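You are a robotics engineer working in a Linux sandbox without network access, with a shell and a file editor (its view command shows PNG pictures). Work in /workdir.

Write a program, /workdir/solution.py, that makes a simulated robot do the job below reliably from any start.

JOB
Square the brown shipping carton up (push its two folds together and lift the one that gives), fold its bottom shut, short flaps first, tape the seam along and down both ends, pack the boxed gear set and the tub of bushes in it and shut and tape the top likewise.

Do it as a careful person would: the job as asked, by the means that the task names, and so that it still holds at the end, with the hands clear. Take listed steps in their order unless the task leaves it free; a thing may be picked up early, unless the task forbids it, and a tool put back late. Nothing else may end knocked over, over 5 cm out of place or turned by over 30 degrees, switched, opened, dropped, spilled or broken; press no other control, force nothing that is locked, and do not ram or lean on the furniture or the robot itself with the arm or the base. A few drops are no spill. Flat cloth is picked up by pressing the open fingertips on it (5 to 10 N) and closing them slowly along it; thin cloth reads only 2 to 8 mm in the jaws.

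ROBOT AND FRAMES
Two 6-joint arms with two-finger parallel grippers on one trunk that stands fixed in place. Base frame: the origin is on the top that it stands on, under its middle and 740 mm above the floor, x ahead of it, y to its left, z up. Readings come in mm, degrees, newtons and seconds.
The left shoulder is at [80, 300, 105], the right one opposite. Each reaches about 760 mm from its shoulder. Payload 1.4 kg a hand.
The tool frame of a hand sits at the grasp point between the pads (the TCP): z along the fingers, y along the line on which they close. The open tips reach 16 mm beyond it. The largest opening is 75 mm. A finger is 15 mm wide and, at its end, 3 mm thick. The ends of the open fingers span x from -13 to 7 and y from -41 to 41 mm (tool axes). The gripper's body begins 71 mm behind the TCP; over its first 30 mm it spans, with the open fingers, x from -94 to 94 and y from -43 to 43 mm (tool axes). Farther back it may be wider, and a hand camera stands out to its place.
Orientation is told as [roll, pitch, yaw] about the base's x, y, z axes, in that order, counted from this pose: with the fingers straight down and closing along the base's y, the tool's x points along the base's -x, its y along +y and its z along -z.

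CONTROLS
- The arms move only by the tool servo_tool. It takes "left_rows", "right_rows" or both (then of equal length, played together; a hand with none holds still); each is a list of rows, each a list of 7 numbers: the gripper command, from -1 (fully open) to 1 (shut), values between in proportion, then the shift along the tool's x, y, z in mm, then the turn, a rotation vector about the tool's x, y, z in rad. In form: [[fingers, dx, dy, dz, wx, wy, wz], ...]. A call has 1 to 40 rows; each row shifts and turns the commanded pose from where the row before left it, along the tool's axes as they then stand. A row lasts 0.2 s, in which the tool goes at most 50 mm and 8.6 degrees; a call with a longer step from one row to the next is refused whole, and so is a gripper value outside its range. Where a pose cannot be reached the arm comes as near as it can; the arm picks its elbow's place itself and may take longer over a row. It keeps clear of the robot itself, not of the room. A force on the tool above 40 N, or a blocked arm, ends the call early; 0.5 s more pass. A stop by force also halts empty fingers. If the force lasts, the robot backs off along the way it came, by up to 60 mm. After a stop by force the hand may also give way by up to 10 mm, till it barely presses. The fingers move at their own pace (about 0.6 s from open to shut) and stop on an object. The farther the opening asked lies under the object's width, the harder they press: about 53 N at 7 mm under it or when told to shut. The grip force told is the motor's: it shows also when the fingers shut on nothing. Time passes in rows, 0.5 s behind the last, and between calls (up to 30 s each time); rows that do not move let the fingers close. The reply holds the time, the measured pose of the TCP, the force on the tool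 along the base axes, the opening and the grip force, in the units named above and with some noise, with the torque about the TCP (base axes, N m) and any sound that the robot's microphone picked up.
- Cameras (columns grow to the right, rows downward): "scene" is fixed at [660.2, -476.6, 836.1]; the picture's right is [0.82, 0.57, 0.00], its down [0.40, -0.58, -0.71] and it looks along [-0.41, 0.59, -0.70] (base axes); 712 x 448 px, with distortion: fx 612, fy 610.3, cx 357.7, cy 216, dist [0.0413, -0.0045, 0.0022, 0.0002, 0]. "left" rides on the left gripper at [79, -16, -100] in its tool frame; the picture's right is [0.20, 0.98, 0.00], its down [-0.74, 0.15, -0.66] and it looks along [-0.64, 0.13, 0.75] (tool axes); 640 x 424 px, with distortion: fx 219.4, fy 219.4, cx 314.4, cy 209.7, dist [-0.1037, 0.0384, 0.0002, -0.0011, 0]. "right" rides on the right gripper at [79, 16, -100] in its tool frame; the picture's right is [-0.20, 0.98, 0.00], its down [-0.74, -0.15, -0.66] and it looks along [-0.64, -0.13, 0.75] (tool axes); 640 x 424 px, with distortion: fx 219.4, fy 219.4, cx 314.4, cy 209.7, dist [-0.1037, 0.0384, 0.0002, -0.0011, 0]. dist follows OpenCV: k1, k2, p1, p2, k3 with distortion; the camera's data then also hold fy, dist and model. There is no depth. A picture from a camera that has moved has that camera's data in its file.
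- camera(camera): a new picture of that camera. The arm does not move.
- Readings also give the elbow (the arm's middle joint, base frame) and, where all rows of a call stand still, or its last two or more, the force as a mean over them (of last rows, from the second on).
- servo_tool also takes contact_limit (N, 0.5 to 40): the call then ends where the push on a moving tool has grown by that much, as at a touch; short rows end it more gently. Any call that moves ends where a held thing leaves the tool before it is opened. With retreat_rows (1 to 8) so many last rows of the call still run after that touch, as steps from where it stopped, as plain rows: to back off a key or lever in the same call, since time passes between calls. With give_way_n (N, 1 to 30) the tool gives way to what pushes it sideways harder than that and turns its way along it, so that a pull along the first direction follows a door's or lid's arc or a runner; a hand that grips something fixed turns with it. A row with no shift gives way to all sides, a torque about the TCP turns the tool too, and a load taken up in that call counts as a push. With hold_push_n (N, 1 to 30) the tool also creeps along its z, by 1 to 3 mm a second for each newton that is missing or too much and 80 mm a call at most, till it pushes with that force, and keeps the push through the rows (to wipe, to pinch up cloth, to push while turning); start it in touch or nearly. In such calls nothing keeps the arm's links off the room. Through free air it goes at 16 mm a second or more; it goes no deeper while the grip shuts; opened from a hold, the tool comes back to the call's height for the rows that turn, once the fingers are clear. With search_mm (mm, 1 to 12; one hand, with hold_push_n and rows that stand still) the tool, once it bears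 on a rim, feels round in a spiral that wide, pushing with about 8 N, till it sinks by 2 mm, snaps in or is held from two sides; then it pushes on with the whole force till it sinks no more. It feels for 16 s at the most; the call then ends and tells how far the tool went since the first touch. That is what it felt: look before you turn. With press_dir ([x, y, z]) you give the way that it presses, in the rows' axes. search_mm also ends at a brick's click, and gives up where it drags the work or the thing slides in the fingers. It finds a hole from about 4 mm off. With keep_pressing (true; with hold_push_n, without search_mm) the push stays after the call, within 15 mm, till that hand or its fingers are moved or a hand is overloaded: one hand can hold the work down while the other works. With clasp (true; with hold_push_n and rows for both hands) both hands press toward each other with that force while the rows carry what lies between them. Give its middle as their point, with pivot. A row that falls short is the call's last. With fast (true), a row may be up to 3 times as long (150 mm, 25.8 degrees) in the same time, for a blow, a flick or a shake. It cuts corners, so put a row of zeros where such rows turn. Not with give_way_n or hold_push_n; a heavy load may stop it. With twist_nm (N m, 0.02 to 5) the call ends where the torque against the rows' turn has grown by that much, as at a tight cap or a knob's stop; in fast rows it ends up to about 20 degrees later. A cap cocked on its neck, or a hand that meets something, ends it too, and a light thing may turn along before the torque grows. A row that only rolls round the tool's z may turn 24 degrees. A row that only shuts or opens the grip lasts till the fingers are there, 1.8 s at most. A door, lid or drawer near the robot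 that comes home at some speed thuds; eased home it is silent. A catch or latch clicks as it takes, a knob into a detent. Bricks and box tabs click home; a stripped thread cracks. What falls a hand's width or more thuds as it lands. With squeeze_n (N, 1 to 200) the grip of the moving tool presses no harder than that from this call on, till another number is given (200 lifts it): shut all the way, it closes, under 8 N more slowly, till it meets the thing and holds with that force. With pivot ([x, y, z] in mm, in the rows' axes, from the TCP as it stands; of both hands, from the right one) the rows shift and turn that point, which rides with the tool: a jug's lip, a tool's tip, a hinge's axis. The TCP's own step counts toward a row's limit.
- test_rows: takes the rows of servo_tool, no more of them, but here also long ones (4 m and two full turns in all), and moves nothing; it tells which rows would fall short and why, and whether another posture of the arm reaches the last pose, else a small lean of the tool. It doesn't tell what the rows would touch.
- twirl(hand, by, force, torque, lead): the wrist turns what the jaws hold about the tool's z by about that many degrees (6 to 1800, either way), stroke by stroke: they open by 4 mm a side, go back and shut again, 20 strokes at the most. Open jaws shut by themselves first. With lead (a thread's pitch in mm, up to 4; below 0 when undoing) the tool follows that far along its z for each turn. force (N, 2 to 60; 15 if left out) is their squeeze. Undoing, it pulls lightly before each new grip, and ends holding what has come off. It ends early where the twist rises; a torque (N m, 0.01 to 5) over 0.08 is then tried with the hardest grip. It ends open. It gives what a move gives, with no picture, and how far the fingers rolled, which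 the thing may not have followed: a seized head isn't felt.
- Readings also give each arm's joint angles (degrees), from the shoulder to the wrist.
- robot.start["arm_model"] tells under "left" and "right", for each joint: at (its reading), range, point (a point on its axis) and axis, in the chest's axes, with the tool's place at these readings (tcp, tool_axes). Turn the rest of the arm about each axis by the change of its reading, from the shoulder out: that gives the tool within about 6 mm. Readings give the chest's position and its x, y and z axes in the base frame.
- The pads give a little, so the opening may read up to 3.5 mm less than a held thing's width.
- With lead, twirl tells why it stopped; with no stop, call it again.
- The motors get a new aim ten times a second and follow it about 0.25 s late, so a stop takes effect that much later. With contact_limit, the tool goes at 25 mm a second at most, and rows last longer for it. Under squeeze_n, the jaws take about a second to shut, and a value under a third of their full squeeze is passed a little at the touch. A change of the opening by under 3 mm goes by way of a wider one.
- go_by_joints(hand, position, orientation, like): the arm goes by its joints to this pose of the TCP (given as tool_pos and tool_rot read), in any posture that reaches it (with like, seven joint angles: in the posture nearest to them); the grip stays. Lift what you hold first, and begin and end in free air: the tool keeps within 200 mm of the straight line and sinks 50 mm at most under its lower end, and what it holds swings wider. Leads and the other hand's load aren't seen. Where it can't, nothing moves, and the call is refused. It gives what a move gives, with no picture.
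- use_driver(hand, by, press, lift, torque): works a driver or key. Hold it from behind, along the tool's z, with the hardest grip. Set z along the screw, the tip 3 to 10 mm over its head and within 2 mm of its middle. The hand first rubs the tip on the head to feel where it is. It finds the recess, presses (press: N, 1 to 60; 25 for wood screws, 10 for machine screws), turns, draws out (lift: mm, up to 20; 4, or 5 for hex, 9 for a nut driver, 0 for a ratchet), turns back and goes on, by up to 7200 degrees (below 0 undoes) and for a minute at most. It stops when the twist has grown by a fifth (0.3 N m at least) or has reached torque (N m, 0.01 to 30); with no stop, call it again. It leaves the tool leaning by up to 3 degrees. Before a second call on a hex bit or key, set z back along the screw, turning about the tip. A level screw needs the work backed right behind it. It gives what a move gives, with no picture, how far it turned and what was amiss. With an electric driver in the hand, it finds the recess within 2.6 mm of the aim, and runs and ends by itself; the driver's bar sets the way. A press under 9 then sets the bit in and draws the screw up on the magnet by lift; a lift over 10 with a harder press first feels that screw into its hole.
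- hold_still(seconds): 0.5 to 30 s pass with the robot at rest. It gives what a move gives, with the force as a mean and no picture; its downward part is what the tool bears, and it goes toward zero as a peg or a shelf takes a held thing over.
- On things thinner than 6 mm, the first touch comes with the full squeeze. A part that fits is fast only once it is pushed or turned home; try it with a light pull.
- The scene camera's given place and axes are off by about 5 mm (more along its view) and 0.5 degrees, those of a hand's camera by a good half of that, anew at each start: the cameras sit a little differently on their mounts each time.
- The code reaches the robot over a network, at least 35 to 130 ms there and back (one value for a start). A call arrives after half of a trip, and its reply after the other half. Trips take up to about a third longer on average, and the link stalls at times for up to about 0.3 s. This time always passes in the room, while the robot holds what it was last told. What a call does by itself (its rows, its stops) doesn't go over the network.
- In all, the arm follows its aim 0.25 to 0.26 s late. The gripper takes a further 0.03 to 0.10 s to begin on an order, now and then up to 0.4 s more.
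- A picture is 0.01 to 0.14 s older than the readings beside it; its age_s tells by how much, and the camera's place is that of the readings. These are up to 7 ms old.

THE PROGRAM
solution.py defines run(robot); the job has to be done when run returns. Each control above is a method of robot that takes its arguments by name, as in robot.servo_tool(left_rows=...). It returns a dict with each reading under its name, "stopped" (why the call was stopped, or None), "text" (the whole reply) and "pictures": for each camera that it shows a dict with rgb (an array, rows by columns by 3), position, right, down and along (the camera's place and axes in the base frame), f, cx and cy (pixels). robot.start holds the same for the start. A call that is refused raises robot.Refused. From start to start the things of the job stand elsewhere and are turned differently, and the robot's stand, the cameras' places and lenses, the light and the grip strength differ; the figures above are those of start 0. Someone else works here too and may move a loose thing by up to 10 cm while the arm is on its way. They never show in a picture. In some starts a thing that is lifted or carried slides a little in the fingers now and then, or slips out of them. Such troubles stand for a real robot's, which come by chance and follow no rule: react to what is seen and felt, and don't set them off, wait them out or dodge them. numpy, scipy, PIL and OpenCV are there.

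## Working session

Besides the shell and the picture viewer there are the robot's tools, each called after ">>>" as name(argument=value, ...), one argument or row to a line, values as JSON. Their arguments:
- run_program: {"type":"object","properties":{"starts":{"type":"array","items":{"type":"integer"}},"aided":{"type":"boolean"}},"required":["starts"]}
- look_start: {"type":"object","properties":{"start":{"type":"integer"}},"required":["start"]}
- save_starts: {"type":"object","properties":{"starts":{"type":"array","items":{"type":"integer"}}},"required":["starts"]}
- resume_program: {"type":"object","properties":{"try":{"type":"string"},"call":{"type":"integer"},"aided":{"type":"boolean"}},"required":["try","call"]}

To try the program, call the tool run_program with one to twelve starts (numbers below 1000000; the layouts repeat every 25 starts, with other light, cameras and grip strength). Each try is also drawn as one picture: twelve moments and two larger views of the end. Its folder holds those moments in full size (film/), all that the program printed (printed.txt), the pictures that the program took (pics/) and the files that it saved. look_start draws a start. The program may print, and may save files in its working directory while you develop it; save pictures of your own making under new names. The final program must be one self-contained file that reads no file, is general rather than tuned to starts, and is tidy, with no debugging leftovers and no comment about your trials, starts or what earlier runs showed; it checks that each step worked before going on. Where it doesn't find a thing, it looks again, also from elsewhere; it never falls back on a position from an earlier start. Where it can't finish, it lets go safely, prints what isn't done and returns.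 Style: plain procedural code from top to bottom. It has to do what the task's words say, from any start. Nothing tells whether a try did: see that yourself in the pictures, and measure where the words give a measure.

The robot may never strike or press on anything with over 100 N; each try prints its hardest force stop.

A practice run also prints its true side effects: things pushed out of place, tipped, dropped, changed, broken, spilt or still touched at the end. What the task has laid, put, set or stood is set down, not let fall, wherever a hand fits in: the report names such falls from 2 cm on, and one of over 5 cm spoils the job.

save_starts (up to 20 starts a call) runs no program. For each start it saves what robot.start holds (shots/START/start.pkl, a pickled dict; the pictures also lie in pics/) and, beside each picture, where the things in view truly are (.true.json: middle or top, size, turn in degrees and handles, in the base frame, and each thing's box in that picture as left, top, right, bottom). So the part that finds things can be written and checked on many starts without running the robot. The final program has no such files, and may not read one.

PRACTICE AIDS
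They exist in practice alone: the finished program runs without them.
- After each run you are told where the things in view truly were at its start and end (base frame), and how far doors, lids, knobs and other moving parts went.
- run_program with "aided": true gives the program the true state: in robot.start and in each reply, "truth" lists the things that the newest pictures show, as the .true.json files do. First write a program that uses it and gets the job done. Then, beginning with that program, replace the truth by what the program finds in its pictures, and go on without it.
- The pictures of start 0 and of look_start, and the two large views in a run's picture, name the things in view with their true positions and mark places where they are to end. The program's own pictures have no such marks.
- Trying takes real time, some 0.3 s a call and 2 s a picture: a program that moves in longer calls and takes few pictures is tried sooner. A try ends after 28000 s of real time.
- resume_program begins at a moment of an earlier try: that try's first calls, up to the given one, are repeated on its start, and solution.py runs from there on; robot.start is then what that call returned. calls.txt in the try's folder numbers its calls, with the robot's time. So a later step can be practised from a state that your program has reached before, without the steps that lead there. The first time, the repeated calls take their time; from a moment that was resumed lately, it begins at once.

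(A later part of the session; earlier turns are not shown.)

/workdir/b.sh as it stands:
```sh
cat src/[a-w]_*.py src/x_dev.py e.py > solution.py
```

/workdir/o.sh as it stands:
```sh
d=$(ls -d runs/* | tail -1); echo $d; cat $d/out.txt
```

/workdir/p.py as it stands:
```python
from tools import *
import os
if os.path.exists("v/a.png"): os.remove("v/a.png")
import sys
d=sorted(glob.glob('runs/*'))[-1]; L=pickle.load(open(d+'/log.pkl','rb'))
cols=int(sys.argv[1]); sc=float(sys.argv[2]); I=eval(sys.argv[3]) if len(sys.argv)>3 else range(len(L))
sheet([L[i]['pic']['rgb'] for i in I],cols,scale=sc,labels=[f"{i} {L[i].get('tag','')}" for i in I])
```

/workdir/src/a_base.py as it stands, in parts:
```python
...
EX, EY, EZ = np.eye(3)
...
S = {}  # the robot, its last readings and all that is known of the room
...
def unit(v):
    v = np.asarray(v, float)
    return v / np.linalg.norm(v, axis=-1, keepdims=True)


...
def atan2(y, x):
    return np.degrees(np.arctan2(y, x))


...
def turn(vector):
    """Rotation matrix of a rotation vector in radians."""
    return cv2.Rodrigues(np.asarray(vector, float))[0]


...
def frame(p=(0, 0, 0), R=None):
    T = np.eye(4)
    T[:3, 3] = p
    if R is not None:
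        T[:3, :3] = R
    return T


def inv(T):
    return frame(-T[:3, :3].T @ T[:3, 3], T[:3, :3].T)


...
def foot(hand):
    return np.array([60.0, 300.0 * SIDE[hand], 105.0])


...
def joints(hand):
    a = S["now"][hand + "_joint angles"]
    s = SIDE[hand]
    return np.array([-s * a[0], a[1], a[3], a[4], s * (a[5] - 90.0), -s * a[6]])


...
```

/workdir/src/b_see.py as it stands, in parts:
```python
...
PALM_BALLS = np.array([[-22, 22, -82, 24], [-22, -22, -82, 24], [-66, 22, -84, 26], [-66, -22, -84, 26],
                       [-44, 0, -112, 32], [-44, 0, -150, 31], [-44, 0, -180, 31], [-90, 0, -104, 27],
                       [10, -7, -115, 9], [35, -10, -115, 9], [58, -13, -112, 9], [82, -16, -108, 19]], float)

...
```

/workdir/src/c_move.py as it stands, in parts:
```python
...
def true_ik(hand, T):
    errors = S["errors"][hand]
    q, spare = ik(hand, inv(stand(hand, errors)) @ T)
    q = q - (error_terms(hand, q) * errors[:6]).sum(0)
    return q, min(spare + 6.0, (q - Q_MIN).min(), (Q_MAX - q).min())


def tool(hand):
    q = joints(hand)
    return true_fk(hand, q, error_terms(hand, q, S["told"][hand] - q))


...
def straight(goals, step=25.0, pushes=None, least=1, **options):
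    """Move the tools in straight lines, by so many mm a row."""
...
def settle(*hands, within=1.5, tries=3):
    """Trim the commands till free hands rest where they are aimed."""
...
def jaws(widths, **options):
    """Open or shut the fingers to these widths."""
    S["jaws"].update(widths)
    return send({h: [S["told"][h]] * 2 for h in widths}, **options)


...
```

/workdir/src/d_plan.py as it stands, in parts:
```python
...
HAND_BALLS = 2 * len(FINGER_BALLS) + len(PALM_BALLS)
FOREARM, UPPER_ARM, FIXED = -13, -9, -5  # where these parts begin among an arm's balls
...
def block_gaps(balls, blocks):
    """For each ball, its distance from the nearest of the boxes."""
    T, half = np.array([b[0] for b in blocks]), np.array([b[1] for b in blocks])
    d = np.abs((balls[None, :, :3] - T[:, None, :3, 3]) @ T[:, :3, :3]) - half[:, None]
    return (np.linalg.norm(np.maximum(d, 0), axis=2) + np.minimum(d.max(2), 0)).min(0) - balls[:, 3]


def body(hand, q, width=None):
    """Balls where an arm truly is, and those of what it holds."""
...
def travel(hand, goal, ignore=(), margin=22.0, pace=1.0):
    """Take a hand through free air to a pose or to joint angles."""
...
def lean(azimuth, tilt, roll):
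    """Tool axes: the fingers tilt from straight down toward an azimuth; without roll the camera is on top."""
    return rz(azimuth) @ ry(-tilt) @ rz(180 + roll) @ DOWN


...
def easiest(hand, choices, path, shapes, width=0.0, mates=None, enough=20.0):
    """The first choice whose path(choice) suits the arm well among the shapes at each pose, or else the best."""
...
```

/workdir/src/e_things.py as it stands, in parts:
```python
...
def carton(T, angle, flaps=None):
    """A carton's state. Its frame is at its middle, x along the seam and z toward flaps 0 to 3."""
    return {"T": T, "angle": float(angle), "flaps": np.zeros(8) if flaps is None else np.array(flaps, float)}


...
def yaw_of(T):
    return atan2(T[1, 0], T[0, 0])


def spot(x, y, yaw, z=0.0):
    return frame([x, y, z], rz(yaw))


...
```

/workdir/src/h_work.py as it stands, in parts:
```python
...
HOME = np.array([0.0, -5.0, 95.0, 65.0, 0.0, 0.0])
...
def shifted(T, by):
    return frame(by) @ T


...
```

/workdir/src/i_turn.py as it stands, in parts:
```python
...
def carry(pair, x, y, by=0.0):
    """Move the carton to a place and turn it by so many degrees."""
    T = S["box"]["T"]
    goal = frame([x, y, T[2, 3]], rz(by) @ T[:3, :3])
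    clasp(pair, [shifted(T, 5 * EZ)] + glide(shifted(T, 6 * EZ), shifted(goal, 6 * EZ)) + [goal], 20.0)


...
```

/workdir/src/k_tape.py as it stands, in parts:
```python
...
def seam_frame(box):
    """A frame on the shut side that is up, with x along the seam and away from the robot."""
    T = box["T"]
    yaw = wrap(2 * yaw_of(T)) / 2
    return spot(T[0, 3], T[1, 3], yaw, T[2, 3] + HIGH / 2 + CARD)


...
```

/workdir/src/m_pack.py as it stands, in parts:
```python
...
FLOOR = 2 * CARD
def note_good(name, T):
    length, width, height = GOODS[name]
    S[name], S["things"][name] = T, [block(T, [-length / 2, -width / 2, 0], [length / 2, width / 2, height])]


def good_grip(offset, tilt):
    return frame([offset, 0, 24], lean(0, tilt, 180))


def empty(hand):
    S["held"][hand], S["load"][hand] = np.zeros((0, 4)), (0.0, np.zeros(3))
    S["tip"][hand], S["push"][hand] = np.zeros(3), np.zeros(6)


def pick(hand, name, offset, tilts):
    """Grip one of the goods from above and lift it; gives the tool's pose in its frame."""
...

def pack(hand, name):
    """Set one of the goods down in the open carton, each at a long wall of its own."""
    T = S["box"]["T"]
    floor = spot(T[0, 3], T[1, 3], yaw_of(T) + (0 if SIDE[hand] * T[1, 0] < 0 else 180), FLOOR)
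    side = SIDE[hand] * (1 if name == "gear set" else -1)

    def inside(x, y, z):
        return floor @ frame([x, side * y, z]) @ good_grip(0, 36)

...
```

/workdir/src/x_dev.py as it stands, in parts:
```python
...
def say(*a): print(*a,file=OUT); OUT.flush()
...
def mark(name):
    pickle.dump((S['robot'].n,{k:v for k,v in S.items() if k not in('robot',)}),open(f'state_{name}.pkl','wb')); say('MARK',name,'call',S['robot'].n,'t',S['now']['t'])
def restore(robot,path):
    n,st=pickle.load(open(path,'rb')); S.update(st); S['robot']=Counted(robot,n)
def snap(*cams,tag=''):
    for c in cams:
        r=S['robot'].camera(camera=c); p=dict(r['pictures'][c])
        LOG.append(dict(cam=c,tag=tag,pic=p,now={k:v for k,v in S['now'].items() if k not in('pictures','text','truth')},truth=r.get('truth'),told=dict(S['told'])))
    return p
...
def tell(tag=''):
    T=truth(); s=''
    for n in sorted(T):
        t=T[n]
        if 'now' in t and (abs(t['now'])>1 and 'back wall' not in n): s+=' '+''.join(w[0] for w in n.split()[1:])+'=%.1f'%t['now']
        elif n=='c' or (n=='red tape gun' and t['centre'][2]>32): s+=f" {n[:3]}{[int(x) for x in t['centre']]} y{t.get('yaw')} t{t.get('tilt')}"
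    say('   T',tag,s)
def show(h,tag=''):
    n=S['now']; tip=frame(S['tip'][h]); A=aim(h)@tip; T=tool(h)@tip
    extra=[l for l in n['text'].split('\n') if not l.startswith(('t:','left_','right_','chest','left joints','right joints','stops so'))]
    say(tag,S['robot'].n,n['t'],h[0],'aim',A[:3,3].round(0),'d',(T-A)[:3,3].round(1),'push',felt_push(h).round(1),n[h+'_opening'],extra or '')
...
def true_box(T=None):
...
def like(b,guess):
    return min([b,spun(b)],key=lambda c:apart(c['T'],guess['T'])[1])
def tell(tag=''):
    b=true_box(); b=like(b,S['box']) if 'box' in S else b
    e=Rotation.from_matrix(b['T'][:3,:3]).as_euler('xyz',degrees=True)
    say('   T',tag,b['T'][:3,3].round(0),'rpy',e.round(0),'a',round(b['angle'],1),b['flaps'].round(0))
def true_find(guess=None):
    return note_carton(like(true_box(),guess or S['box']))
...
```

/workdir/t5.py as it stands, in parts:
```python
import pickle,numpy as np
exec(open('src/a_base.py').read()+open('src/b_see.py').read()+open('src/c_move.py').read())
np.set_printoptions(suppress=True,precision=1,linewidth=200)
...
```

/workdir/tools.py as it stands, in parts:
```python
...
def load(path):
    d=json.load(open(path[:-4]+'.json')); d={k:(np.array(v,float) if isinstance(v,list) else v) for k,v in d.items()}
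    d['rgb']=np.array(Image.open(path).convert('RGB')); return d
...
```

>>> resume_program(
  try="050_start9",
  call=214,
  aided=true,
)

```text
start 9: the program ran to its end; ended at 556 s after 61 calls; force stops 0; side effects: order box is still touched; order gears is still touched; picture: runs/052_start9/film.png
truly, at the start (base frame, mm): brown shipping carton middle [215.0, 140.0, 2.0], turned 90.0 degrees; boxed gear set middle [346.0, -104.0, 18.0], turned 88.0 degrees; brown shipping carton inside top [257.0, 140.0, 79.0], turned 90.0 degrees; tub of bushes middle [132.0, -51.0, 19.0], turned 80.0 degrees; brown shipping carton back bottom flap middle [301.0, 290.0, 11.0], turned to 0.0 degrees (shut 90.0, open 0.0); blue plug middle [325.0, -444.0, 7.0], turned -90.0 degrees; brown shipping carton back wall middle [215.0, 290.0, 11.0], turned to 178.0 degrees (shut 90.0, open 0.0); brown shipping carton front bottom flap middle [301.0, 140.0, 2.0], turned to 0.0 degrees (shut 90.0, open 0.0); brown shipping carton left bottom flap middle [297.0, 110.0, 8.0], turned to 0.0 degrees (shut 90.0, open 0.0); blue plug middle [325.0, -496.0, 7.0], turned -90.0 degrees; brown shipping carton left wall middle [215.0, 110.0, 8.0], turned to 2.0 degrees (shut 90.0, open 0.0); brown shipping carton back top flap middle [129.0, 290.0, 11.0], turned to 0.0 degrees (shut 90.0, open 0.0); blue motor lead middle [201.0, -470.0, 3.0]; brown shipping carton front top flap middle [129.0, 140.0, 2.0], turned to 0.0 degrees (shut 90.0, open 0.0); brown shipping carton left top flap middle [133.0, 110.0, 8.0], turned to 0.0 degrees (shut 90.0, open 0.0); red tape gun middle [186.0, 541.0, 29.0], turned -170.0 degrees
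truly, at the end (base frame, mm): brown shipping carton middle [183.0, 73.0, 248.0], turned 92.0 degrees; boxed gear set middle [306.0, 113.0, 218.0], turned 92.0 degrees; brown shipping carton inside top [259.0, 74.0, 203.0], turned 92.0 degrees; tub of bushes middle [239.0, 126.0, 220.0], turned -126.0 degrees; brown shipping carton right bottom flap middle [256.0, 143.0, 198.0], turned to 89.8 degrees (shut 90.0, open 0.0); brown shipping carton right wall middle [256.0, 183.0, 241.0], turned to 89.8 degrees (shut 90.0, open 0.0); brown shipping carton front bottom flap middle [220.0, 73.0, 198.0], turned to 90.1 degrees (shut 90.0, open 0.0); brown shipping carton back bottom flap middle [297.0, 76.0, 196.0], turned to 90.0 degrees (shut 90.0, open 0.0); brown shipping carton back wall middle [337.0, 79.0, 243.0], turned to 90.2 degrees (shut 90.0, open 0.0); brown shipping carton right top flap middle [258.0, 186.0, 324.0], turned to -0.0 degrees (shut 90.0, open 0.0); brown shipping carton front top flap middle [184.0, 77.0, 334.0], turned to -1.4 degrees (shut 90.0, open 0.0); brown shipping carton left bottom flap middle [261.0, 6.0, 204.0], turned to 89.8 degrees (shut 90.0, open 0.0); brown shipping carton back top flap middle [339.0, 82.0, 329.0], turned to -0.1 degrees (shut 90.0, open 0.0); brown shipping carton left wall middle [264.0, -31.0, 249.0], turned to 89.8 degrees (shut 90.0, open 0.0); brown shipping carton left top flap middle [266.0, -28.0, 332.0], turned to -0.0 degrees (shut 90.0, open 0.0); red tape gun middle [184.0, 542.0, 29.0], turned -170.0 degrees
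truly, parts that move: brown shipping carton back bottom flap turns from 90 (shut) to 0 (open) degrees: 0 at the start, 0 to 90.2 on the way, 90 at the end; brown shipping carton back wall turns from 90 (shut) to 0 (open) degrees: 178 at the start, 90.1 to 178 on the way, 90.2 at the end; brown shipping carton front bottom flap turns from 90 (shut) to 0 (open) degrees: 0 at the start, 0 to 90.2 on the way, 90.1 at the end; brown shipping carton left bottom flap turns from 90 (shut) to 0 (open) degrees: 0 at the start, 0 to 89.9 on the way, 89.8 at the end; brown shipping carton left wall turns from 90 (shut) to 0 (open) degrees: 2 at the start, 2 to 89.9 on the way, 89.8 at the end; brown shipping carton back top flap turns from 90 (shut) to 0 (open) degrees: 0 at the start, -0.1 to 0 on the way, -0.1 at the end; brown shipping carton front top flap turns from 90 (shut) to 0 (open) degrees: 0 at the start, -1.4 to 1.2 on the way, -1.4 at the end; brown shipping carton left top flap turns from 90 (shut) to 0 (open) degrees: 0 at the start, 0 to 0 on the way, -0 at the end
```

```bash
cd /workdir && sh o.sh | cut -c1-200; python3 p.py 4 0.5
```

```text
runs/052_start9
easiest right 21 [ 0 36]
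 221 480.3 r aim [ 350. -282.   84.] d [ 0.9 -3.1 -2.9] push [-0.3  0.2  0.9] 53.7 
[ 0.1 -0.3 -0.4  0.1  0.1  0.1]
 230 495.5 r aim [258. 132.  29.] d [0.5 2.4 5.5] push [ 0.5  1.2 -0.8] 54.0 
   T  [237.  78.  51.] rpy [180.  -0.  90.] a 89.9 [90. 90. 90. 90. -0. -0.  1. -0.]
 240 508.9 r aim [249. 128.  35.] d [-4.2  6.9  6.7] push [ 1.  -0.2 -0. ] 15.8 
   T  [244.  80.  51.] rpy [180.  -0.  89.] a 89.9 [90. 90. 90. 90. -0. -0.  1. -0.]
   T  [244.  80.  51.] rpy [180.  -0.  89.] a 89.9 [90. 90. 90. 90. -0. -0.  1. -0.]
easiest right 43 [300  36]
 254 528.5 r aim [ 248. -336.   84.] d [ 0.7 -1.3 -0.5] push [-0.5  0.8  1.9] 53.1 
[ 0.4 -0.3 -0.   0.  -0.   0. ]
 266 548.4 r aim [224. 134.  29.] d [1.4 2.4 8. ] push [ 0.2  0.2 -0.4] 53.1 
   T  [244.  79.  51.] rpy [180.  -0.  89.] a 89.9 [90. 90. 90. 90. -0. -0. -0. -0.]
   T  [260.  77. 247.] rpy [-178.    2.   92.] a 89.8 [90. 90. 90. 90. -0. -0. -1. -0.]
MARK packed call 275 t 556.0
real 61
```

View /workdir/v/a.png

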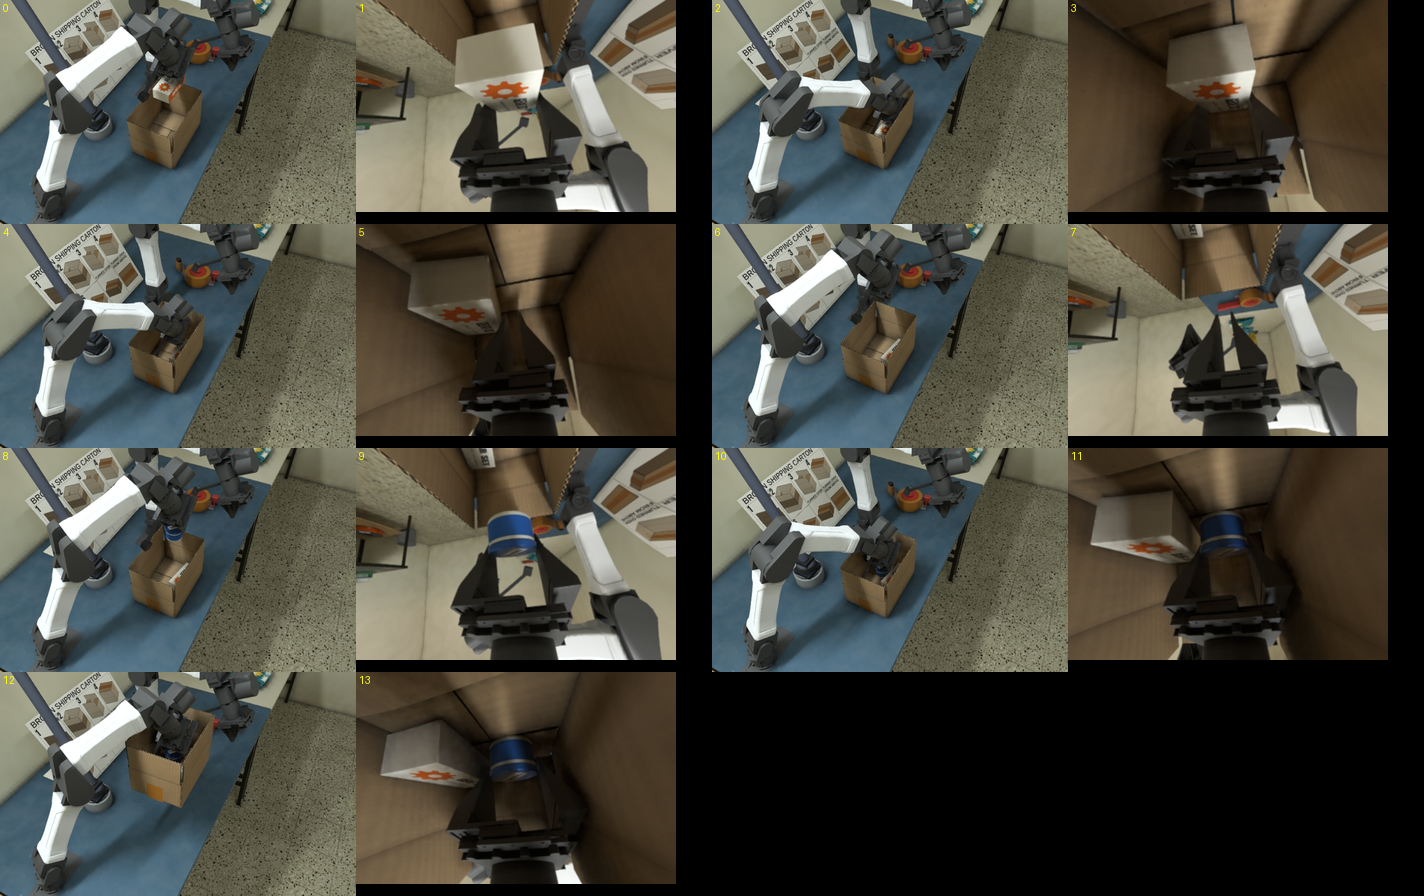

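```bash
cd /workdir && python3 - <<'E'
s=open('src/m_pack.py').read()
s=s[:s.index('def pack(')]+'''def reaching(hand, T):
    """The pose, leaned away from the shoulder as far as the wrist needs."""
    out = T[:3, 3] - foot(hand)
    axis = unit(np.cross(out, EZ))
    poses = [frame(T[:3, 3], turn(axis * np.radians(a)) @ T[:3, :3]) for a in range(0, 46, 2)]
    return next((P for P in poses if true_ik(hand, P)[1] > 5), poses[-1])


def put(hand, name, grip, x, y):
    """Set down on the table what the hand holds."""
    def path(yaw):
        T = spot(x, y, yaw) @ grip
        return [shifted(T, 60 * EZ), T]

    yaw = easiest(hand, range(0, 360, 20), path, [None] * 2, 75.0, enough=60)
    above, T = path(yaw)
    travel(hand, above, margin=18, pace=0.7)
    straight({hand: shifted(T, 6 * EZ)}, 9)
    straight({hand: shifted(T, -4 * EZ)}, 3)
    jaws({hand: 75.0})
    empty(hand)
    straight({hand: above}, 14)
    note_good(name, spot(x, y, yaw))


def pack(hand, name, end):
    """Set one of the goods down at one end of the open carton."""
    seam = seam_frame(S["box"])
    floor = spot(seam[0, 3], seam[1, 3], yaw_of(seam) + end, FLOOR)

    def inside(x, z):
        return reaching(hand, floor @ frame([x, 0, z]) @ good_grip(0, 36))

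    pick(hand, name, 14 if name == "gear set" else 0, (36,))
    way = [(45, 205), (48, 150), (56, 120), (58, 75), (54, 50)]
    travel(hand, inside(*way[0]), margin=20, pace=0.7)
    settle(hand, within=2.5)
    snap('scene', hand)  #D
    for point in way[1:]:
        straight({hand: inside(*point)}, 9)
        show(hand, joints(hand))  #D
    straight({hand: inside(54, 5)}, 7)
    straight({hand: inside(54, -3)}, 3)
    show(hand); snap('scene', hand); tell()  #D
    jaws({hand: 70.0})
    empty(hand)
    for point in way[::-1]:
        straight({hand: inside(*point)}, 14)
    snap('scene', hand); tell()  #D
'''
open('src/m_pack.py','w').write(s)
E
cat > e.py <<'E'
def trial(robot):
    restore(robot,'/workdir/runs/050_start9/state_flipped.pkl')
    note_good('gear set',spot(349,-310,88)); note_good('tub',spot(248,-336,0))
    def look():
        snap('scene'); true_find(); tell()
    carry((0,1),250,90,40-yaw_of(S['box']['T'])); look()
    travel('left',HOME,margin=14)
    pack('right','gear set',0); true_find()
    put('right','tub',pick('right','tub',0,(20,30,10)),240,-170); travel('right',HOME)
    mark('relayed')
    pack('left','tub',180); true_find()
    mark('packed')
E
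sh b.sh
```

```text
(no output)
```

>>> resume_program(
  try="050_start9",
  call=214,
  aided=true,
)

```text
start 9: the program ran to its end; ended at 587 s after 72 calls; force stops 0; side effects: order box left top is still touched; order box right top is still touched; order bushes is still touched; picture: runs/053_start9/film.png
truly, at the start (base frame, mm): brown shipping carton middle [215.0, 140.0, 2.0], turned 90.0 degrees; boxed gear set middle [346.0, -104.0, 18.0], turned 88.0 degrees; brown shipping carton inside top [257.0, 140.0, 79.0], turned 90.0 degrees; tub of bushes middle [132.0, -51.0, 19.0], turned 80.0 degrees; brown shipping carton back bottom flap middle [301.0, 290.0, 11.0], turned to 0.0 degrees (shut 90.0, open 0.0); blue plug middle [325.0, -444.0, 7.0], turned -90.0 degrees; brown shipping carton back wall middle [215.0, 290.0, 11.0], turned to 178.0 degrees (shut 90.0, open 0.0); brown shipping carton front bottom flap middle [301.0, 140.0, 2.0], turned to 0.0 degrees (shut 90.0, open 0.0); brown shipping carton left bottom flap middle [297.0, 110.0, 8.0], turned to 0.0 degrees (shut 90.0, open 0.0); blue plug middle [325.0, -496.0, 7.0], turned -90.0 degrees; brown shipping carton left wall middle [215.0, 110.0, 8.0], turned to 2.0 degrees (shut 90.0, open 0.0); brown shipping carton back top flap middle [129.0, 290.0, 11.0], turned to 0.0 degrees (shut 90.0, open 0.0); blue motor lead middle [201.0, -470.0, 3.0]; brown shipping carton front top flap middle [129.0, 140.0, 2.0], turned to 0.0 degrees (shut 90.0, open 0.0); brown shipping carton left top flap middle [133.0, 110.0, 8.0], turned to 0.0 degrees (shut 90.0, open 0.0); red tape gun middle [186.0, 541.0, 29.0], turned -170.0 degrees
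truly, at the end (base frame, mm): brown shipping carton middle [171.0, 157.0, 188.0], turned 38.0 degrees; boxed gear set middle [239.0, 131.0, 182.0], turned -142.0 degrees; brown shipping carton inside top [224.0, 87.0, 181.0], turned 38.0 degrees; tub of bushes middle [198.0, 88.0, 231.0], turned 104.0 degrees; brown shipping carton left top flap middle [154.0, 65.0, 249.0], turned to 133.6 degrees (shut 90.0, open 0.0); brown shipping carton left bottom flap middle [170.0, 45.0, 192.0], turned to 89.8 degrees (shut 90.0, open 0.0); brown shipping carton back bottom flap middle [248.0, 58.0, 192.0], turned to 90.0 degrees (shut 90.0, open 0.0); brown shipping carton left wall middle [135.0, 41.0, 238.0], turned to 89.9 degrees (shut 90.0, open 0.0); brown shipping carton back wall middle [266.0, 53.0, 251.0], turned to 90.1 degrees (shut 90.0, open 0.0); brown shipping carton back top flap middle [255.0, 90.0, 328.0], turned to -1.3 degrees (shut 90.0, open 0.0); brown shipping carton right bottom flap middle [277.0, 127.0, 167.0], turned to 89.8 degrees (shut 90.0, open 0.0); brown shipping carton front top flap middle [161.0, 193.0, 265.0], turned to 1.2 degrees (shut 90.0, open 0.0); brown shipping carton right wall middle [302.0, 169.0, 200.0], turned to 89.9 degrees (shut 90.0, open 0.0); brown shipping carton right top flap middle [292.0, 205.0, 274.0], turned to -1.3 degrees (shut 90.0, open 0.0); blue plug middle [325.0, -444.0, 7.0], turned -90.0 degrees; blue plug middle [325.0, -496.0, 7.0], turned -90.0 degrees
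truly, parts that move: brown shipping carton back bottom flap turns from 90 (shut) to 0 (open) degrees: 0 at the start, 0 to 90.2 on the way, 90 at the end; brown shipping carton back wall turns from 90 (shut) to 0 (open) degrees: 178 at the start, 90.1 to 178 on the way, 90.1 at the end; brown shipping carton front bottom flap turns from 90 (shut) to 0 (open) degrees: 0 at the start, 0 to 90.2 on the way, 90.1 at the end; brown shipping carton left bottom flap turns from 90 (shut) to 0 (open) degrees: 0 at the start, 0 to 89.9 on the way, 89.8 at the end; brown shipping carton left wall turns from 90 (shut) to 0 (open) degrees: 2 at the start, 2 to 89.9 on the way, 89.9 at the end; brown shipping carton back top flap turns from 90 (shut) to 0 (open) degrees: 0 at the start, -4.5 to 0 on the way, -1.3 at the end; brown shipping carton front top flap turns from 90 (shut) to 0 (open) degrees: 0 at the start, 0 to 1.2 on the way, 1.2 at the end; brown shipping carton left top flap turns from 90 (shut) to 0 (open) degrees: 0 at the start, 0 to 147.9 on the way, 133.6 at the end
```

```bash
cd /workdir && sh o.sh | cut -c1-200; python3 p.py 4 0.45
```

```text
runs/053_start9
easiest left 26 [-90.  58. -80.]
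easiest right 24 [  90.   58. -135.]
slack 6.3
  on [  6.  -5. -20.] [ -7.  -5. -15.]
  on [ 14.  -8. -16.] [ -9.  -3. -17.]
   T  [237.  97.  52.] rpy [180.   0.  40.] a 89.9 [90. 90. 90. 90. -0. -0.  1. -0.]
   T  [238.  98.  51.] rpy [-180.    0.   40.] a 89.9 [90. 90. 90. 90. -0. -0.  1. -0.]
easiest right 18 [180  36]
 230 503.9 r aim [ 348. -324.   84.] d [ 0.5 -0.8 -2.4] push [-0.3  0.3  1.1] 53.4 
[ 0.  -0.3 -0.5  0.1 -0.  -0.1]
[ 68.3  28.4  58.2  59.4 -18.   19.1] 235 513.6 r aim [275. 129. 182.] d [-0.6 -0.2 -0.3] push [0.2 0.3 0.8] 53.4 
[ 67.9  27.9  65.3  52.3 -18.   19.1] 236 515.0 r aim [281. 134. 152.] d [-2.8 -0.   3.5] push [ 0.6  0.7 -0.1] 53.4 
[ 67.5  24.8  73.8  43.6 -16.4  18.9] 237 516.6 r aim [282. 135. 107.] d [-3.8  1.6 36.8] push [ 3.   3.8 -4.7] 53.4 
[ 67.6  21.2  79.1  37.  -15.9  19. ] 238 517.8 r aim [279. 132.  82.] d [ 0.4  7.2 70.5] push [ 4.7  6.2 -9.3] 53.4 
 240 521.0 r aim [279. 132.  29.] d [ 15.1  19.9 104.7] push [  4.9   9.3 -11.5] 53.9 
   T  [245. 109.  63.] rpy [180.  -8.  39.] a 89.9 [ 90.  90.  90.  90.  40. -10.   1.  -0.]
   T  [231. 101.  51.] rpy [-180.   -0.   41.] a 89.9 [90. 90. 90. 90. 67. -1.  1. -0.]
easiest right 38 [40 20]
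 255 540.2 r aim [ 248. -336.   84.] d [ 0.8  0.1 -1.3] push [-0.4  0.   0.4] 53.4 
[-0.2  0.1 -0.5  0.1 -0.   0.1]
easiest right 50 80
MARK relayed call 261 t 552.8
easiest left 45 [160  36]
 266 564.5 l aim [ 240. -170.   84.] d [-0.2  0.1 -1.3] push [0.1 0.5 0.8] 52.0 
[ 0.1  0.2 -0.7  0.1  0.  -0. ]
[-41.1  -9.  102.9  82.  -41.4  93.9] 271 571.9 l aim [195.  70. 182.] d [ 2.2 -0.5  0.3] push [-0.5 -0.3 -0.1] 52.0 
[-45.   -2.3 103.   82.9 -38.5  89.2] 272 573.3 l aim [189.  64. 152.] d [-1.1  1.3 -2.3] push [ 0.2 -0.1  1.1] 52.0 
[-45.8  -1.3 110.9  74.4 -37.7  87.9] 273 575.1 l aim [187.  63. 107.] d [0.2 2.2 3.3] push [-0.6 -1.1 -1.7] 52.0 
[-44.9  -0.1 115.1  69.4 -38.1  89.3] 274 576.3 l aim [190.  66.  82.] d [ 0.3 -0.4  5.6] push [-0.9 -1.4 -3.3] 52.0 
  ! 276 ['the left forearm leant on something, up to 6 N']
 276 579.4 l aim [190.  66.  29.] d [-2.  -6.6 16.3] push [-0.7 -1.8 -8.9] 51.9 ['the left forearm leant on something, up to 6 N']
   T  [223.  94.  51.] rpy [-180.   -0.   40.] a 89.9 [ 90.  90.  90.  90. 148.  -1.   1.  -1.]
  ! 279 ['the left forearm leant on something, up to 6 N']
  ! 280 ['the left forearm leant on something, up to 6 N']
   T  [218. 105. 220.] rpy [155.  10.  38.] a 89.9 [ 90.  90.  90.  90. 134.  -1.   1.  -1.]
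MARK packed call 286 t 587.1
real 81
```

View /workdir/v/a.png

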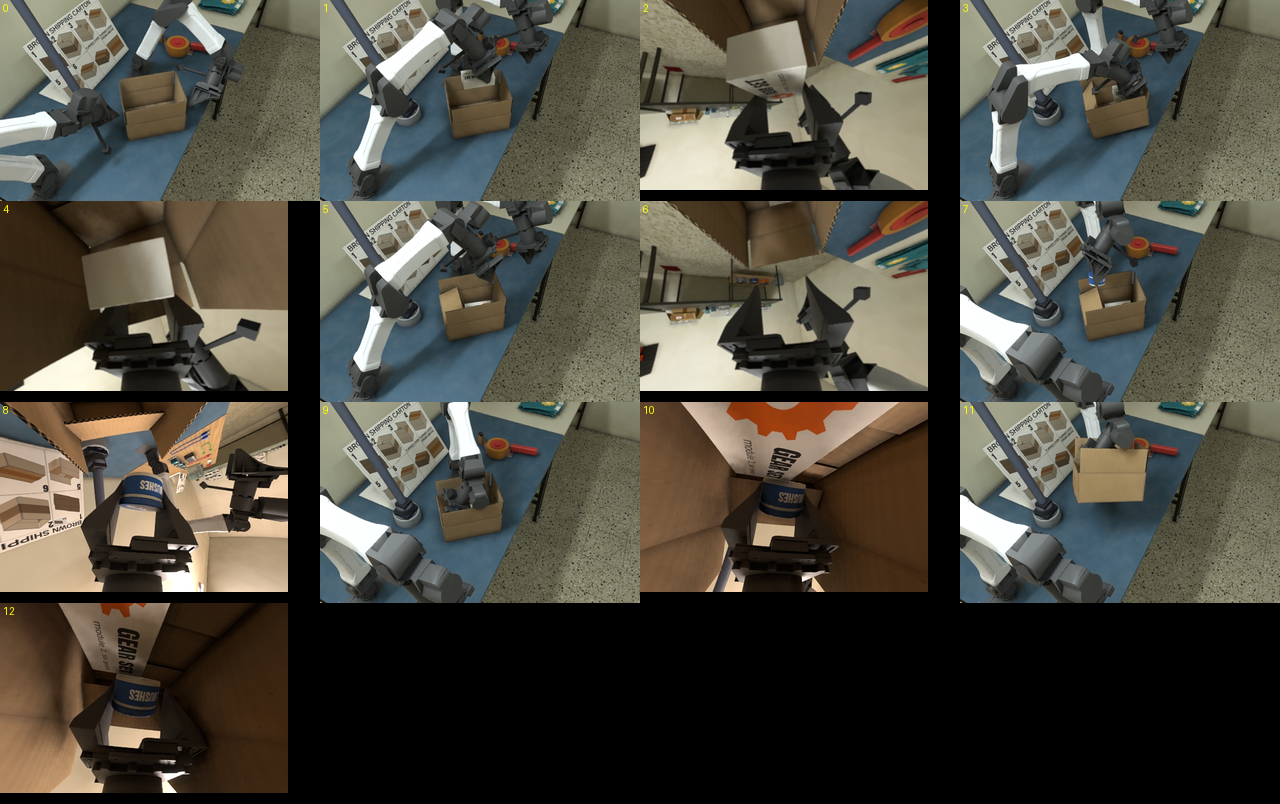

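```bash
cd /workdir && python3 - <<'E'
s=open('src/m_pack.py').read()
a=s.index('def reaching('); b=s.index('def put(')
s=s[:a]+'''def reaching(hand, T):
    """The pose, leaned away from the shoulder as far as the wrist needs to bend and to clear the carton."""
    axis, middle = unit(np.cross(T[:3, 3] - foot(hand), EZ)), T[:3, 3] + 50 * EZ
    for angle in np.radians(np.arange(0, 46, 2)):
        P = frame(middle, turn(axis * angle)) @ frame(-middle) @ T
        q, spare = true_ik(hand, P)
        if spare > 5 and block_gaps(body(hand, q)[0][HAND_BALLS:FIXED], S["things"]["carton"]).min() > 0:
            break
    return P


'''+s[b:]
s=s.replace("frame([offset, 0, 24]","frame([offset, 0, 28]").replace("good_grip(0, 36)","good_grip(0, 38)")
s=s.replace('14 if name == "gear set" else 0, (36,)','28 if name == "gear set" else 0, (38,)')
s=s.replace("[(45, 205), (48, 150), (56, 120), (58, 75), (54, 50)]","[(48, 205), (52, 153), (73, 135), (73, 85), (61, 50)]").replace("inside(54,","inside(62,")
open('src/m_pack.py','w').write(s)
s=open('src/b_see.py').read()
s=s.replace("[-90, 0, -104, 27]","[-82, 0, -112, 21]").replace("[82, -16, -108, 19]","[87, -17, -110, 24]")
open('src/b_see.py','w').write(s)
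E
sh b.sh
```

```text
(no output)
```

>>> resume_program(
  try="050_start9",
  call=214,
  aided=true,
)

```text
start 9: the program ran to its end; ended at 592 s after 73 calls; force stops 0; side effects: none; picture: runs/054_start9/film.png
truly, at the start (base frame, mm): brown shipping carton middle [215.0, 140.0, 2.0], turned 90.0 degrees; boxed gear set middle [346.0, -104.0, 18.0], turned 88.0 degrees; brown shipping carton inside top [257.0, 140.0, 79.0], turned 90.0 degrees; tub of bushes middle [132.0, -51.0, 19.0], turned 80.0 degrees; brown shipping carton back bottom flap middle [301.0, 290.0, 11.0], turned to 0.0 degrees (shut 90.0, open 0.0); blue plug middle [325.0, -444.0, 7.0], turned -90.0 degrees; brown shipping carton back wall middle [215.0, 290.0, 11.0], turned to 178.0 degrees (shut 90.0, open 0.0); brown shipping carton front bottom flap middle [301.0, 140.0, 2.0], turned to 0.0 degrees (shut 90.0, open 0.0); brown shipping carton left bottom flap middle [297.0, 110.0, 8.0], turned to 0.0 degrees (shut 90.0, open 0.0); blue plug middle [325.0, -496.0, 7.0], turned -90.0 degrees; brown shipping carton left wall middle [215.0, 110.0, 8.0], turned to 2.0 degrees (shut 90.0, open 0.0); brown shipping carton back top flap middle [129.0, 290.0, 11.0], turned to 0.0 degrees (shut 90.0, open 0.0); blue motor lead middle [201.0, -470.0, 3.0]; brown shipping carton front top flap middle [129.0, 140.0, 2.0], turned to 0.0 degrees (shut 90.0, open 0.0); brown shipping carton left top flap middle [133.0, 110.0, 8.0], turned to 0.0 degrees (shut 90.0, open 0.0); red tape gun middle [186.0, 541.0, 29.0], turned -170.0 degrees
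truly, at the end (base frame, mm): brown shipping carton middle [198.0, 164.0, 50.0], turned 41.0 degrees; tub of bushes middle [209.0, 47.0, 26.0], turned -101.0 degrees; brown shipping carton left top flap middle [168.0, 36.0, 132.0], turned to -0.0 degrees (shut 90.0, open 0.0); brown shipping carton back top flap middle [299.0, 48.0, 136.0], turned to 0.1 degrees (shut 90.0, open 0.0); brown shipping carton front top flap middle [199.0, 163.0, 136.0], turned to 1.2 degrees (shut 90.0, open 0.0); brown shipping carton right top flap middle [329.0, 176.0, 132.0], turned to -0.0 degrees (shut 90.0, open 0.0); brown shipping carton left wall middle [168.0, 36.0, 50.0], turned to 89.9 degrees (shut 90.0, open 0.0); brown shipping carton back wall middle [299.0, 48.0, 50.0], turned to 90.1 degrees (shut 90.0, open 0.0); blue plug middle [325.0, -444.0, 7.0], turned -90.0 degrees; brown shipping carton left bottom flap middle [197.0, 61.0, 6.0], turned to 89.8 degrees (shut 90.0, open 0.0); brown shipping carton back bottom flap middle [274.0, 77.0, 2.0], turned to 90.1 degrees (shut 90.0, open 0.0); brown shipping carton right wall middle [329.0, 176.0, 50.0], turned to 89.9 degrees (shut 90.0, open 0.0); brown shipping carton front bottom flap middle [223.0, 135.0, 2.0], turned to 90.2 degrees (shut 90.0, open 0.0); blue plug middle [325.0, -496.0, 7.0], turned -90.0 degrees; brown shipping carton right bottom flap middle [300.0, 151.0, 6.0], turned to 89.8 degrees (shut 90.0, open 0.0); blue motor lead middle [201.0, -470.0, 3.0]
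truly, parts that move: brown shipping carton back bottom flap turns from 90 (shut) to 0 (open) degrees: 0 at the start, 0 to 90.2 on the way, 90.1 at the end; brown shipping carton back wall turns from 90 (shut) to 0 (open) degrees: 178 at the start, 90.1 to 178 on the way, 90.1 at the end; brown shipping carton front bottom flap turns from 90 (shut) to 0 (open) degrees: 0 at the start, 0 to 90.2 on the way, 90.2 at the end; brown shipping carton left bottom flap turns from 90 (shut) to 0 (open) degrees: 0 at the start, 0 to 89.9 on the way, 89.8 at the end; brown shipping carton left wall turns from 90 (shut) to 0 (open) degrees: 2 at the start, 2 to 89.9 on the way, 89.9 at the end; brown shipping carton back top flap turns from 90 (shut) to 0 (open) degrees: 0 at the start, -0.1 to 0.2 on the way, 0.1 at the end; brown shipping carton front top flap turns from 90 (shut) to 0 (open) degrees: 0 at the start, 0 to 1.2 on the way, 1.2 at the end; brown shipping carton left top flap turns from 90 (shut) to 0 (open) degrees: 0 at the start, 0 to 0 on the way, -0 at the end
```

```bash
cd /workdir && sh o.sh | cut -c1-200; python3 p.py 4 0.45 'range(1,13)'
```

```text
runs/054_start9
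easiest left 26 [-90.  42. -35.]
easiest right 24 [  90.   58. -135.]
slack 7.5
  on [  3.  -8. -19.] [ -7.  -5. -16.]
  on [ 12.  -8. -16.] [ -9.  -3. -18.]
   T  [237.  97.  53.] rpy [-180.    1.   40.] a 89.9 [90. 90. 90. 90. -0. -0.  1. -0.]
   T  [237.  98.  51.] rpy [-180.    0.   39.] a 89.9 [90. 90. 90. 90. -0. -0.  1. -0.]
easiest right 21 [ 0 38]
 230 501.8 r aim [ 350. -282.   88.] d [-0.  -1.  -2.8] push [-0.4  0.3  0.5] 53.6 
[ 0.3 -0.4 -0.6  0.1  0.   0.1]
[ 68.4  27.6  59.2  58.2 -19.3  19.9] 235 511.1 r aim [277. 131. 189.] d [-2.4 -1.5 -4.4] push [-0.2 -0.2  1.8] 53.6 
[ 67.1  31.3  57.6  55.1 -18.4  18.3] 236 512.5 r aim [293. 144. 171.] d [-1.5 -0.2 -2. ] push [-0.2 -0.3  1.5] 53.6 
[ 67.1  29.9  71.7  43.2 -18.3  18.3] 237 514.3 r aim [293. 144. 121.] d [-1.7 -0.9 -5.2] push [0.  0.1 1.7] 53.6 
[ 67.9  27.5  83.1  34.  -18.5  19.1] 238 515.9 r aim [284. 136.  86.] d [-0.6 -1.1 -3.8] push [ 0.  -0.3  1.8] 53.6 
 240 519.0 r aim [285. 137.  33.] d [-1.8  2.5  5.3] push [ 1.4  1.2 -1.1] 53.6 
   T  [248. 106.  51.] rpy [-180.    0.   41.] a 89.9 [90. 90. 90. 90. -0. -0.  1. -0.]
   T  [249. 106.  51.] rpy [-180.    0.   41.] a 89.9 [90. 90. 90. 90. -0. -0.  1. -0.]
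easiest right 33 [40 20]
 255 538.3 r aim [ 248. -336.   88.] d [ 1.3 -0.9 -0.8] push [-0.5  0.1  1.3] 53.7 
[ 0.2 -0.3 -0.   0.  -0.1  0.1]
easiest right 47 340
MARK relayed call 261 t 552.8
easiest left 43 [ 0 38]
 266 564.4 l aim [ 240. -170.   88.] d [ 1.4  0.4 -2. ] push [-0.4  0.6  0.7] 52.8 
[-0.   0.2 -0.9  0.1 -0.   0.1]
[-38.   -6.3  99.5  81.7 -44.4  98.5] 272 576.0 l aim [217.  60. 191.] d [ 1.3 -1.1  1.9] push [-0.2 -0.3  0.1] 52.8 
[-43.5  -3.7 100.4  81.4 -42.5  91.7] 273 577.4 l aim [197.  52. 171.] d [-0.  -1.4  1.5] push [-0.1  0.   0.3] 52.8 
[-44.6   1.2 106.2  77.7 -39.9  90. ] 274 579.2 l aim [194.  58. 121.] d [ 0.8 -1.2  1.8] push [-0.2 -0.4  0.1] 52.8 
[-42.3   2.9 112.7  71.4 -39.5  93.2] 275 580.8 l aim [203.  66.  86.] d [-1.  -1.8  1.1] push [-0.1 -0.2  0.8] 52.8 
 277 584.0 l aim [206.  58.  34.] d [ 2.9 -6.5  5.4] push [-0.3  0.4  0.6] 52.8 
   T  [249. 106.  51.] rpy [-180.    0.   41.] a 89.9 [90. 90. 90. 90. -0. -0.  1.  0.]
   T  [249. 106.  51.] rpy [-180.    0.   41.] a 89.9 [90. 90. 90. 90. -0. -0.  1.  0.]
MARK packed call 287 t 592.0
real 103
```

View /workdir/v/a.png

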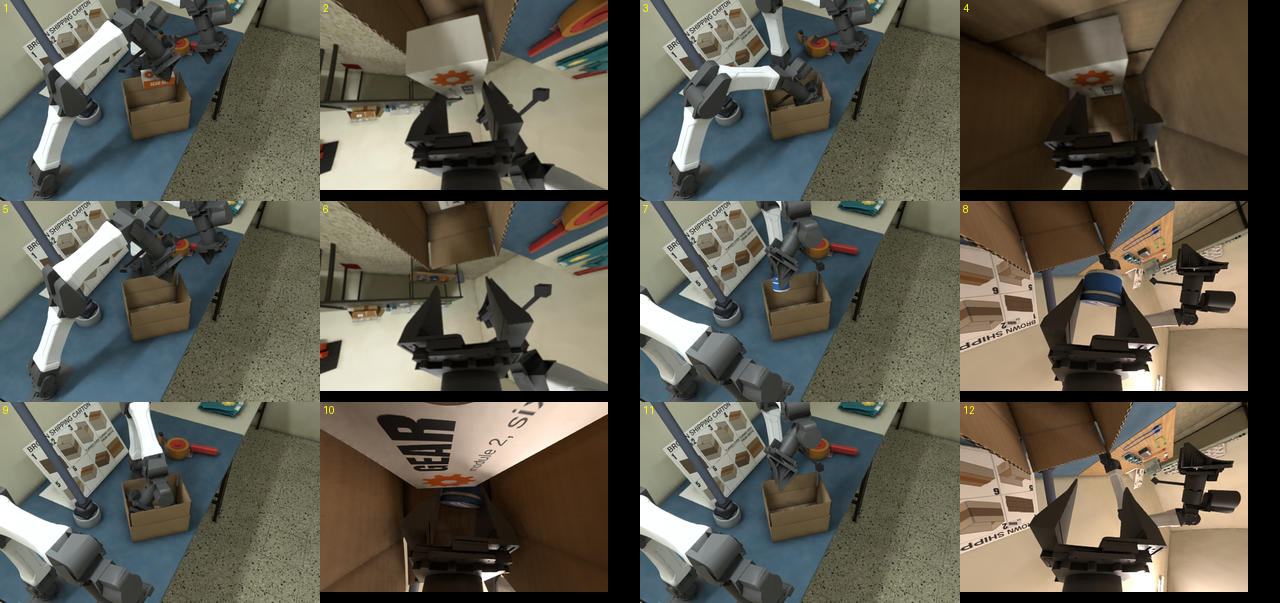

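```bash
cd /workdir && cat > e.py <<'E'
def trial(robot):
    restore(robot,'/workdir/runs/050_start9/state_flipped.pkl')
    travel('left',HOME,margin=14); h='right'; empty(h); jaws({h:54.})
    T=S['box']['T']; F=spot(T[0,3],T[1,3],yaw_of(T))
    P=lambda x,z,t=38,y=0: F@frame([x,y,z],lean(0,t,180))
    def rel(tag):
        snap('scene'); b=like(true_box(),S['box']); C=spot(*b['T'][:2,3],yaw_of(b['T'])); L=inv(C)@tool(h)
        say(tag,L[:3,3].round(1),'tilt',round(atan2(L[0,2],-L[2,2]),1),b['flaps'][4:].round(1),b['T'][:3,3].round(1))
    travel(h,P(55,235)); straight({h:P(62,170)},10); straight({h:P(62,105)},10); rel('in')
    straight({h:P(100,105)},5); rel('far105')
    straight({h:P(40,105)},5); rel('near105')
    straight({h:P(50,105)},5); straight({h:P(48,36)},7); rel('down')
    straight({h:P(80,36)},5); rel('far36')
    straight({h:P(40,36)},5); rel('near36')
    straight({h:P(50,36)},5); straight({h:P(50,36,38,40)},5); rel('left36')
    straight({h:P(50,36,38,-30)},5); rel('right36')
E
sh b.sh
```

```text
(no output)
```

>>> resume_program(
  try="050_start9",
  call=214,
  aided=true,
)

```text
start 9: the program ran to its end; ended at 503 s after 22 calls; force stops 0; side effects: order box back is still touched; picture: runs/055_start9/film.png
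truly, at the start (base frame, mm): brown shipping carton middle [215.0, 140.0, 2.0], turned 90.0 degrees; boxed gear set middle [346.0, -104.0, 18.0], turned 88.0 degrees; brown shipping carton inside top [257.0, 140.0, 79.0], turned 90.0 degrees; tub of bushes middle [132.0, -51.0, 19.0], turned 80.0 degrees; brown shipping carton back bottom flap middle [301.0, 290.0, 11.0], turned to 0.0 degrees (shut 90.0, open 0.0); blue plug middle [325.0, -444.0, 7.0], turned -90.0 degrees; brown shipping carton back wall middle [215.0, 290.0, 11.0], turned to 178.0 degrees (shut 90.0, open 0.0); brown shipping carton front bottom flap middle [301.0, 140.0, 2.0], turned to 0.0 degrees (shut 90.0, open 0.0); brown shipping carton left bottom flap middle [297.0, 110.0, 8.0], turned to 0.0 degrees (shut 90.0, open 0.0); blue plug middle [325.0, -496.0, 7.0], turned -90.0 degrees; brown shipping carton left wall middle [215.0, 110.0, 8.0], turned to 2.0 degrees (shut 90.0, open 0.0); brown shipping carton back top flap middle [129.0, 290.0, 11.0], turned to 0.0 degrees (shut 90.0, open 0.0); blue motor lead middle [201.0, -470.0, 3.0]; brown shipping carton front top flap middle [129.0, 140.0, 2.0], turned to 0.0 degrees (shut 90.0, open 0.0); brown shipping carton left top flap middle [133.0, 110.0, 8.0], turned to 0.0 degrees (shut 90.0, open 0.0); red tape gun middle [186.0, 541.0, 29.0], turned -170.0 degrees
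truly, at the end (base frame, mm): brown shipping carton middle [166.0, 87.0, 50.0], turned 88.0 degrees; brown shipping carton inside top [243.0, 85.0, 8.0], turned 88.0 degrees; brown shipping carton right bottom flap middle [245.0, 153.0, 6.0], turned to 89.9 degrees (shut 90.0, open 0.0); brown shipping carton back bottom flap middle [281.0, 83.0, 2.0], turned to 90.1 degrees (shut 90.0, open 0.0); brown shipping carton right wall middle [247.0, 191.0, 50.0], turned to 89.9 degrees (shut 90.0, open 0.0); brown shipping carton back wall middle [320.0, 82.0, 50.0], turned to 90.1 degrees (shut 90.0, open 0.0); brown shipping carton front bottom flap middle [204.0, 86.0, 2.0], turned to 90.2 degrees (shut 90.0, open 0.0); brown shipping carton right top flap middle [246.0, 192.0, 132.0], turned to -1.4 degrees (shut 90.0, open 0.0); brown shipping carton left bottom flap middle [240.0, 16.0, 6.0], turned to 89.9 degrees (shut 90.0, open 0.0); brown shipping carton back top flap middle [320.0, 82.0, 136.0], turned to -0.1 degrees (shut 90.0, open 0.0); brown shipping carton front top flap middle [167.0, 87.0, 136.0], turned to 0.9 degrees (shut 90.0, open 0.0); brown shipping carton left wall middle [239.0, -22.0, 50.0], turned to 89.9 degrees (shut 90.0, open 0.0); brown shipping carton left top flap middle [239.0, -22.0, 132.0], turned to -0.0 degrees (shut 90.0, open 0.0); red tape gun middle [184.0, 542.0, 29.0], turned -170.0 degrees; carton leaflet middle [-164.0, 215.0, 133.0], turned 90.0 degrees
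truly, parts that move: brown shipping carton back bottom flap turns from 90 (shut) to 0 (open) degrees: 0 at the start, 0 to 90.2 on the way, 90.1 at the end; brown shipping carton back wall turns from 90 (shut) to 0 (open) degrees: 178 at the start, 90.1 to 178 on the way, 90.1 at the end; brown shipping carton front bottom flap turns from 90 (shut) to 0 (open) degrees: 0 at the start, 0 to 90.2 on the way, 90.2 at the end; brown shipping carton left bottom flap turns from 90 (shut) to 0 (open) degrees: 0 at the start, 0 to 89.9 on the way, 89.9 at the end; brown shipping carton left wall turns from 90 (shut) to 0 (open) degrees: 2 at the start, 2 to 89.9 on the way, 89.9 at the end; brown shipping carton back top flap turns from 90 (shut) to 0 (open) degrees: 0 at the start, -0.1 to 0 on the way, -0.1 at the end; brown shipping carton front top flap turns from 90 (shut) to 0 (open) degrees: 0 at the start, 0 to 1.2 on the way, 0.9 at the end; brown shipping carton left top flap turns from 90 (shut) to 0 (open) degrees: 0 at the start, 0 to 0 on the way, -0 at the end
```

```bash
cd /workdir && sh o.sh | cut -c1-200
```

```text
runs/055_start9
in [ 59.5   0.2 104.1] tilt 37.7 [-0.  -0.   1.2 -0.1] [237.4  78.1  50.8]
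far105 [ 85.   -1.8 105.7] tilt 38.0 [-0.  -1.6  1.2 -0.1] [236.4  92.5  50.8]
near105 [ 41.9  -2.3 105.4] tilt 38.4 [-0.  -1.5  1.2 -0.1] [235.3  78.1  50.8]
down [47.8 -0.5 34.1] tilt 37.7 [-0.  -1.5  1.2 -0.1] [235.3  78.1  50.8]
far36 [64.4 -5.8 35.8] tilt 38.0 [-0.  -1.5  1.2 -0.1] [233.4  93.3  50.8]
near36 [42.9 -5.1 36.4] tilt 38.3 [-0.  -1.4  1.2 -0.1] [232.8  78.7  50.8]
left36 [48.5 19.9 35.7] tilt 37.9 [-0.  -1.4  0.9 -0.1] [221.3  80.   50.8]
right36 [ 45.2 -21.7  35.5] tilt 38.2 [-0.  -1.4  0.9 -0.1] [242.8  84.5  50.8]
real 46
```

```bash
cd /workdir && sed -i 's/\[87, -17, -110, 24\]/[82, -16, -108, 19]/' src/b_see.py && python3 - <<'E'
import pickle
for r in ('053','054'):
    L=pickle.load(open(f'runs/{r}_start9/log.pkl','rb'))
    for e in L[:4]:
        print(r,e['cam'],[(t['name'][-10:],t['centre']) for t in e['truth'] if t['name'].endswith('back wall')],e['now']['left_tool_pos'],e['now']['right_tool_pos'])
E
```

```text
053 scene [(' back wall', [287.0, 39.0, 50.0])] [358.1, 186.9, 78.4] [143.1, 8.7, 97.0]
053 scene [(' back wall', [300.0, 54.0, 50.0])] [363.6, 300.9, 195.9] [271.7, 132.1, 245.5]
053 right [(' back wall', [300.0, 54.0, 50.0])] [363.6, 300.9, 195.9] [271.7, 132.1, 245.5]
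053 scene [(' back wall', [294.0, 50.0, 63.0])] [363.8, 301.0, 196.8] [293.6, 161.0, 144.8]
054 scene [(' back wall', [286.0, 38.0, 50.0])] [357.9, 185.3, 78.2] [143.6, 9.0, 97.0]
054 scene [(' back wall', [299.0, 48.0, 50.0])] [363.5, 300.3, 194.5] [273.5, 134.3, 249.9]
054 right [(' back wall', [299.0, 48.0, 50.0])] [363.5, 300.3, 194.5] [273.5, 134.3, 249.9]
054 scene [(' back wall', [299.0, 48.0, 50.0])] [363.8, 300.2, 195.7] [282.9, 148.2, 47.7]
```

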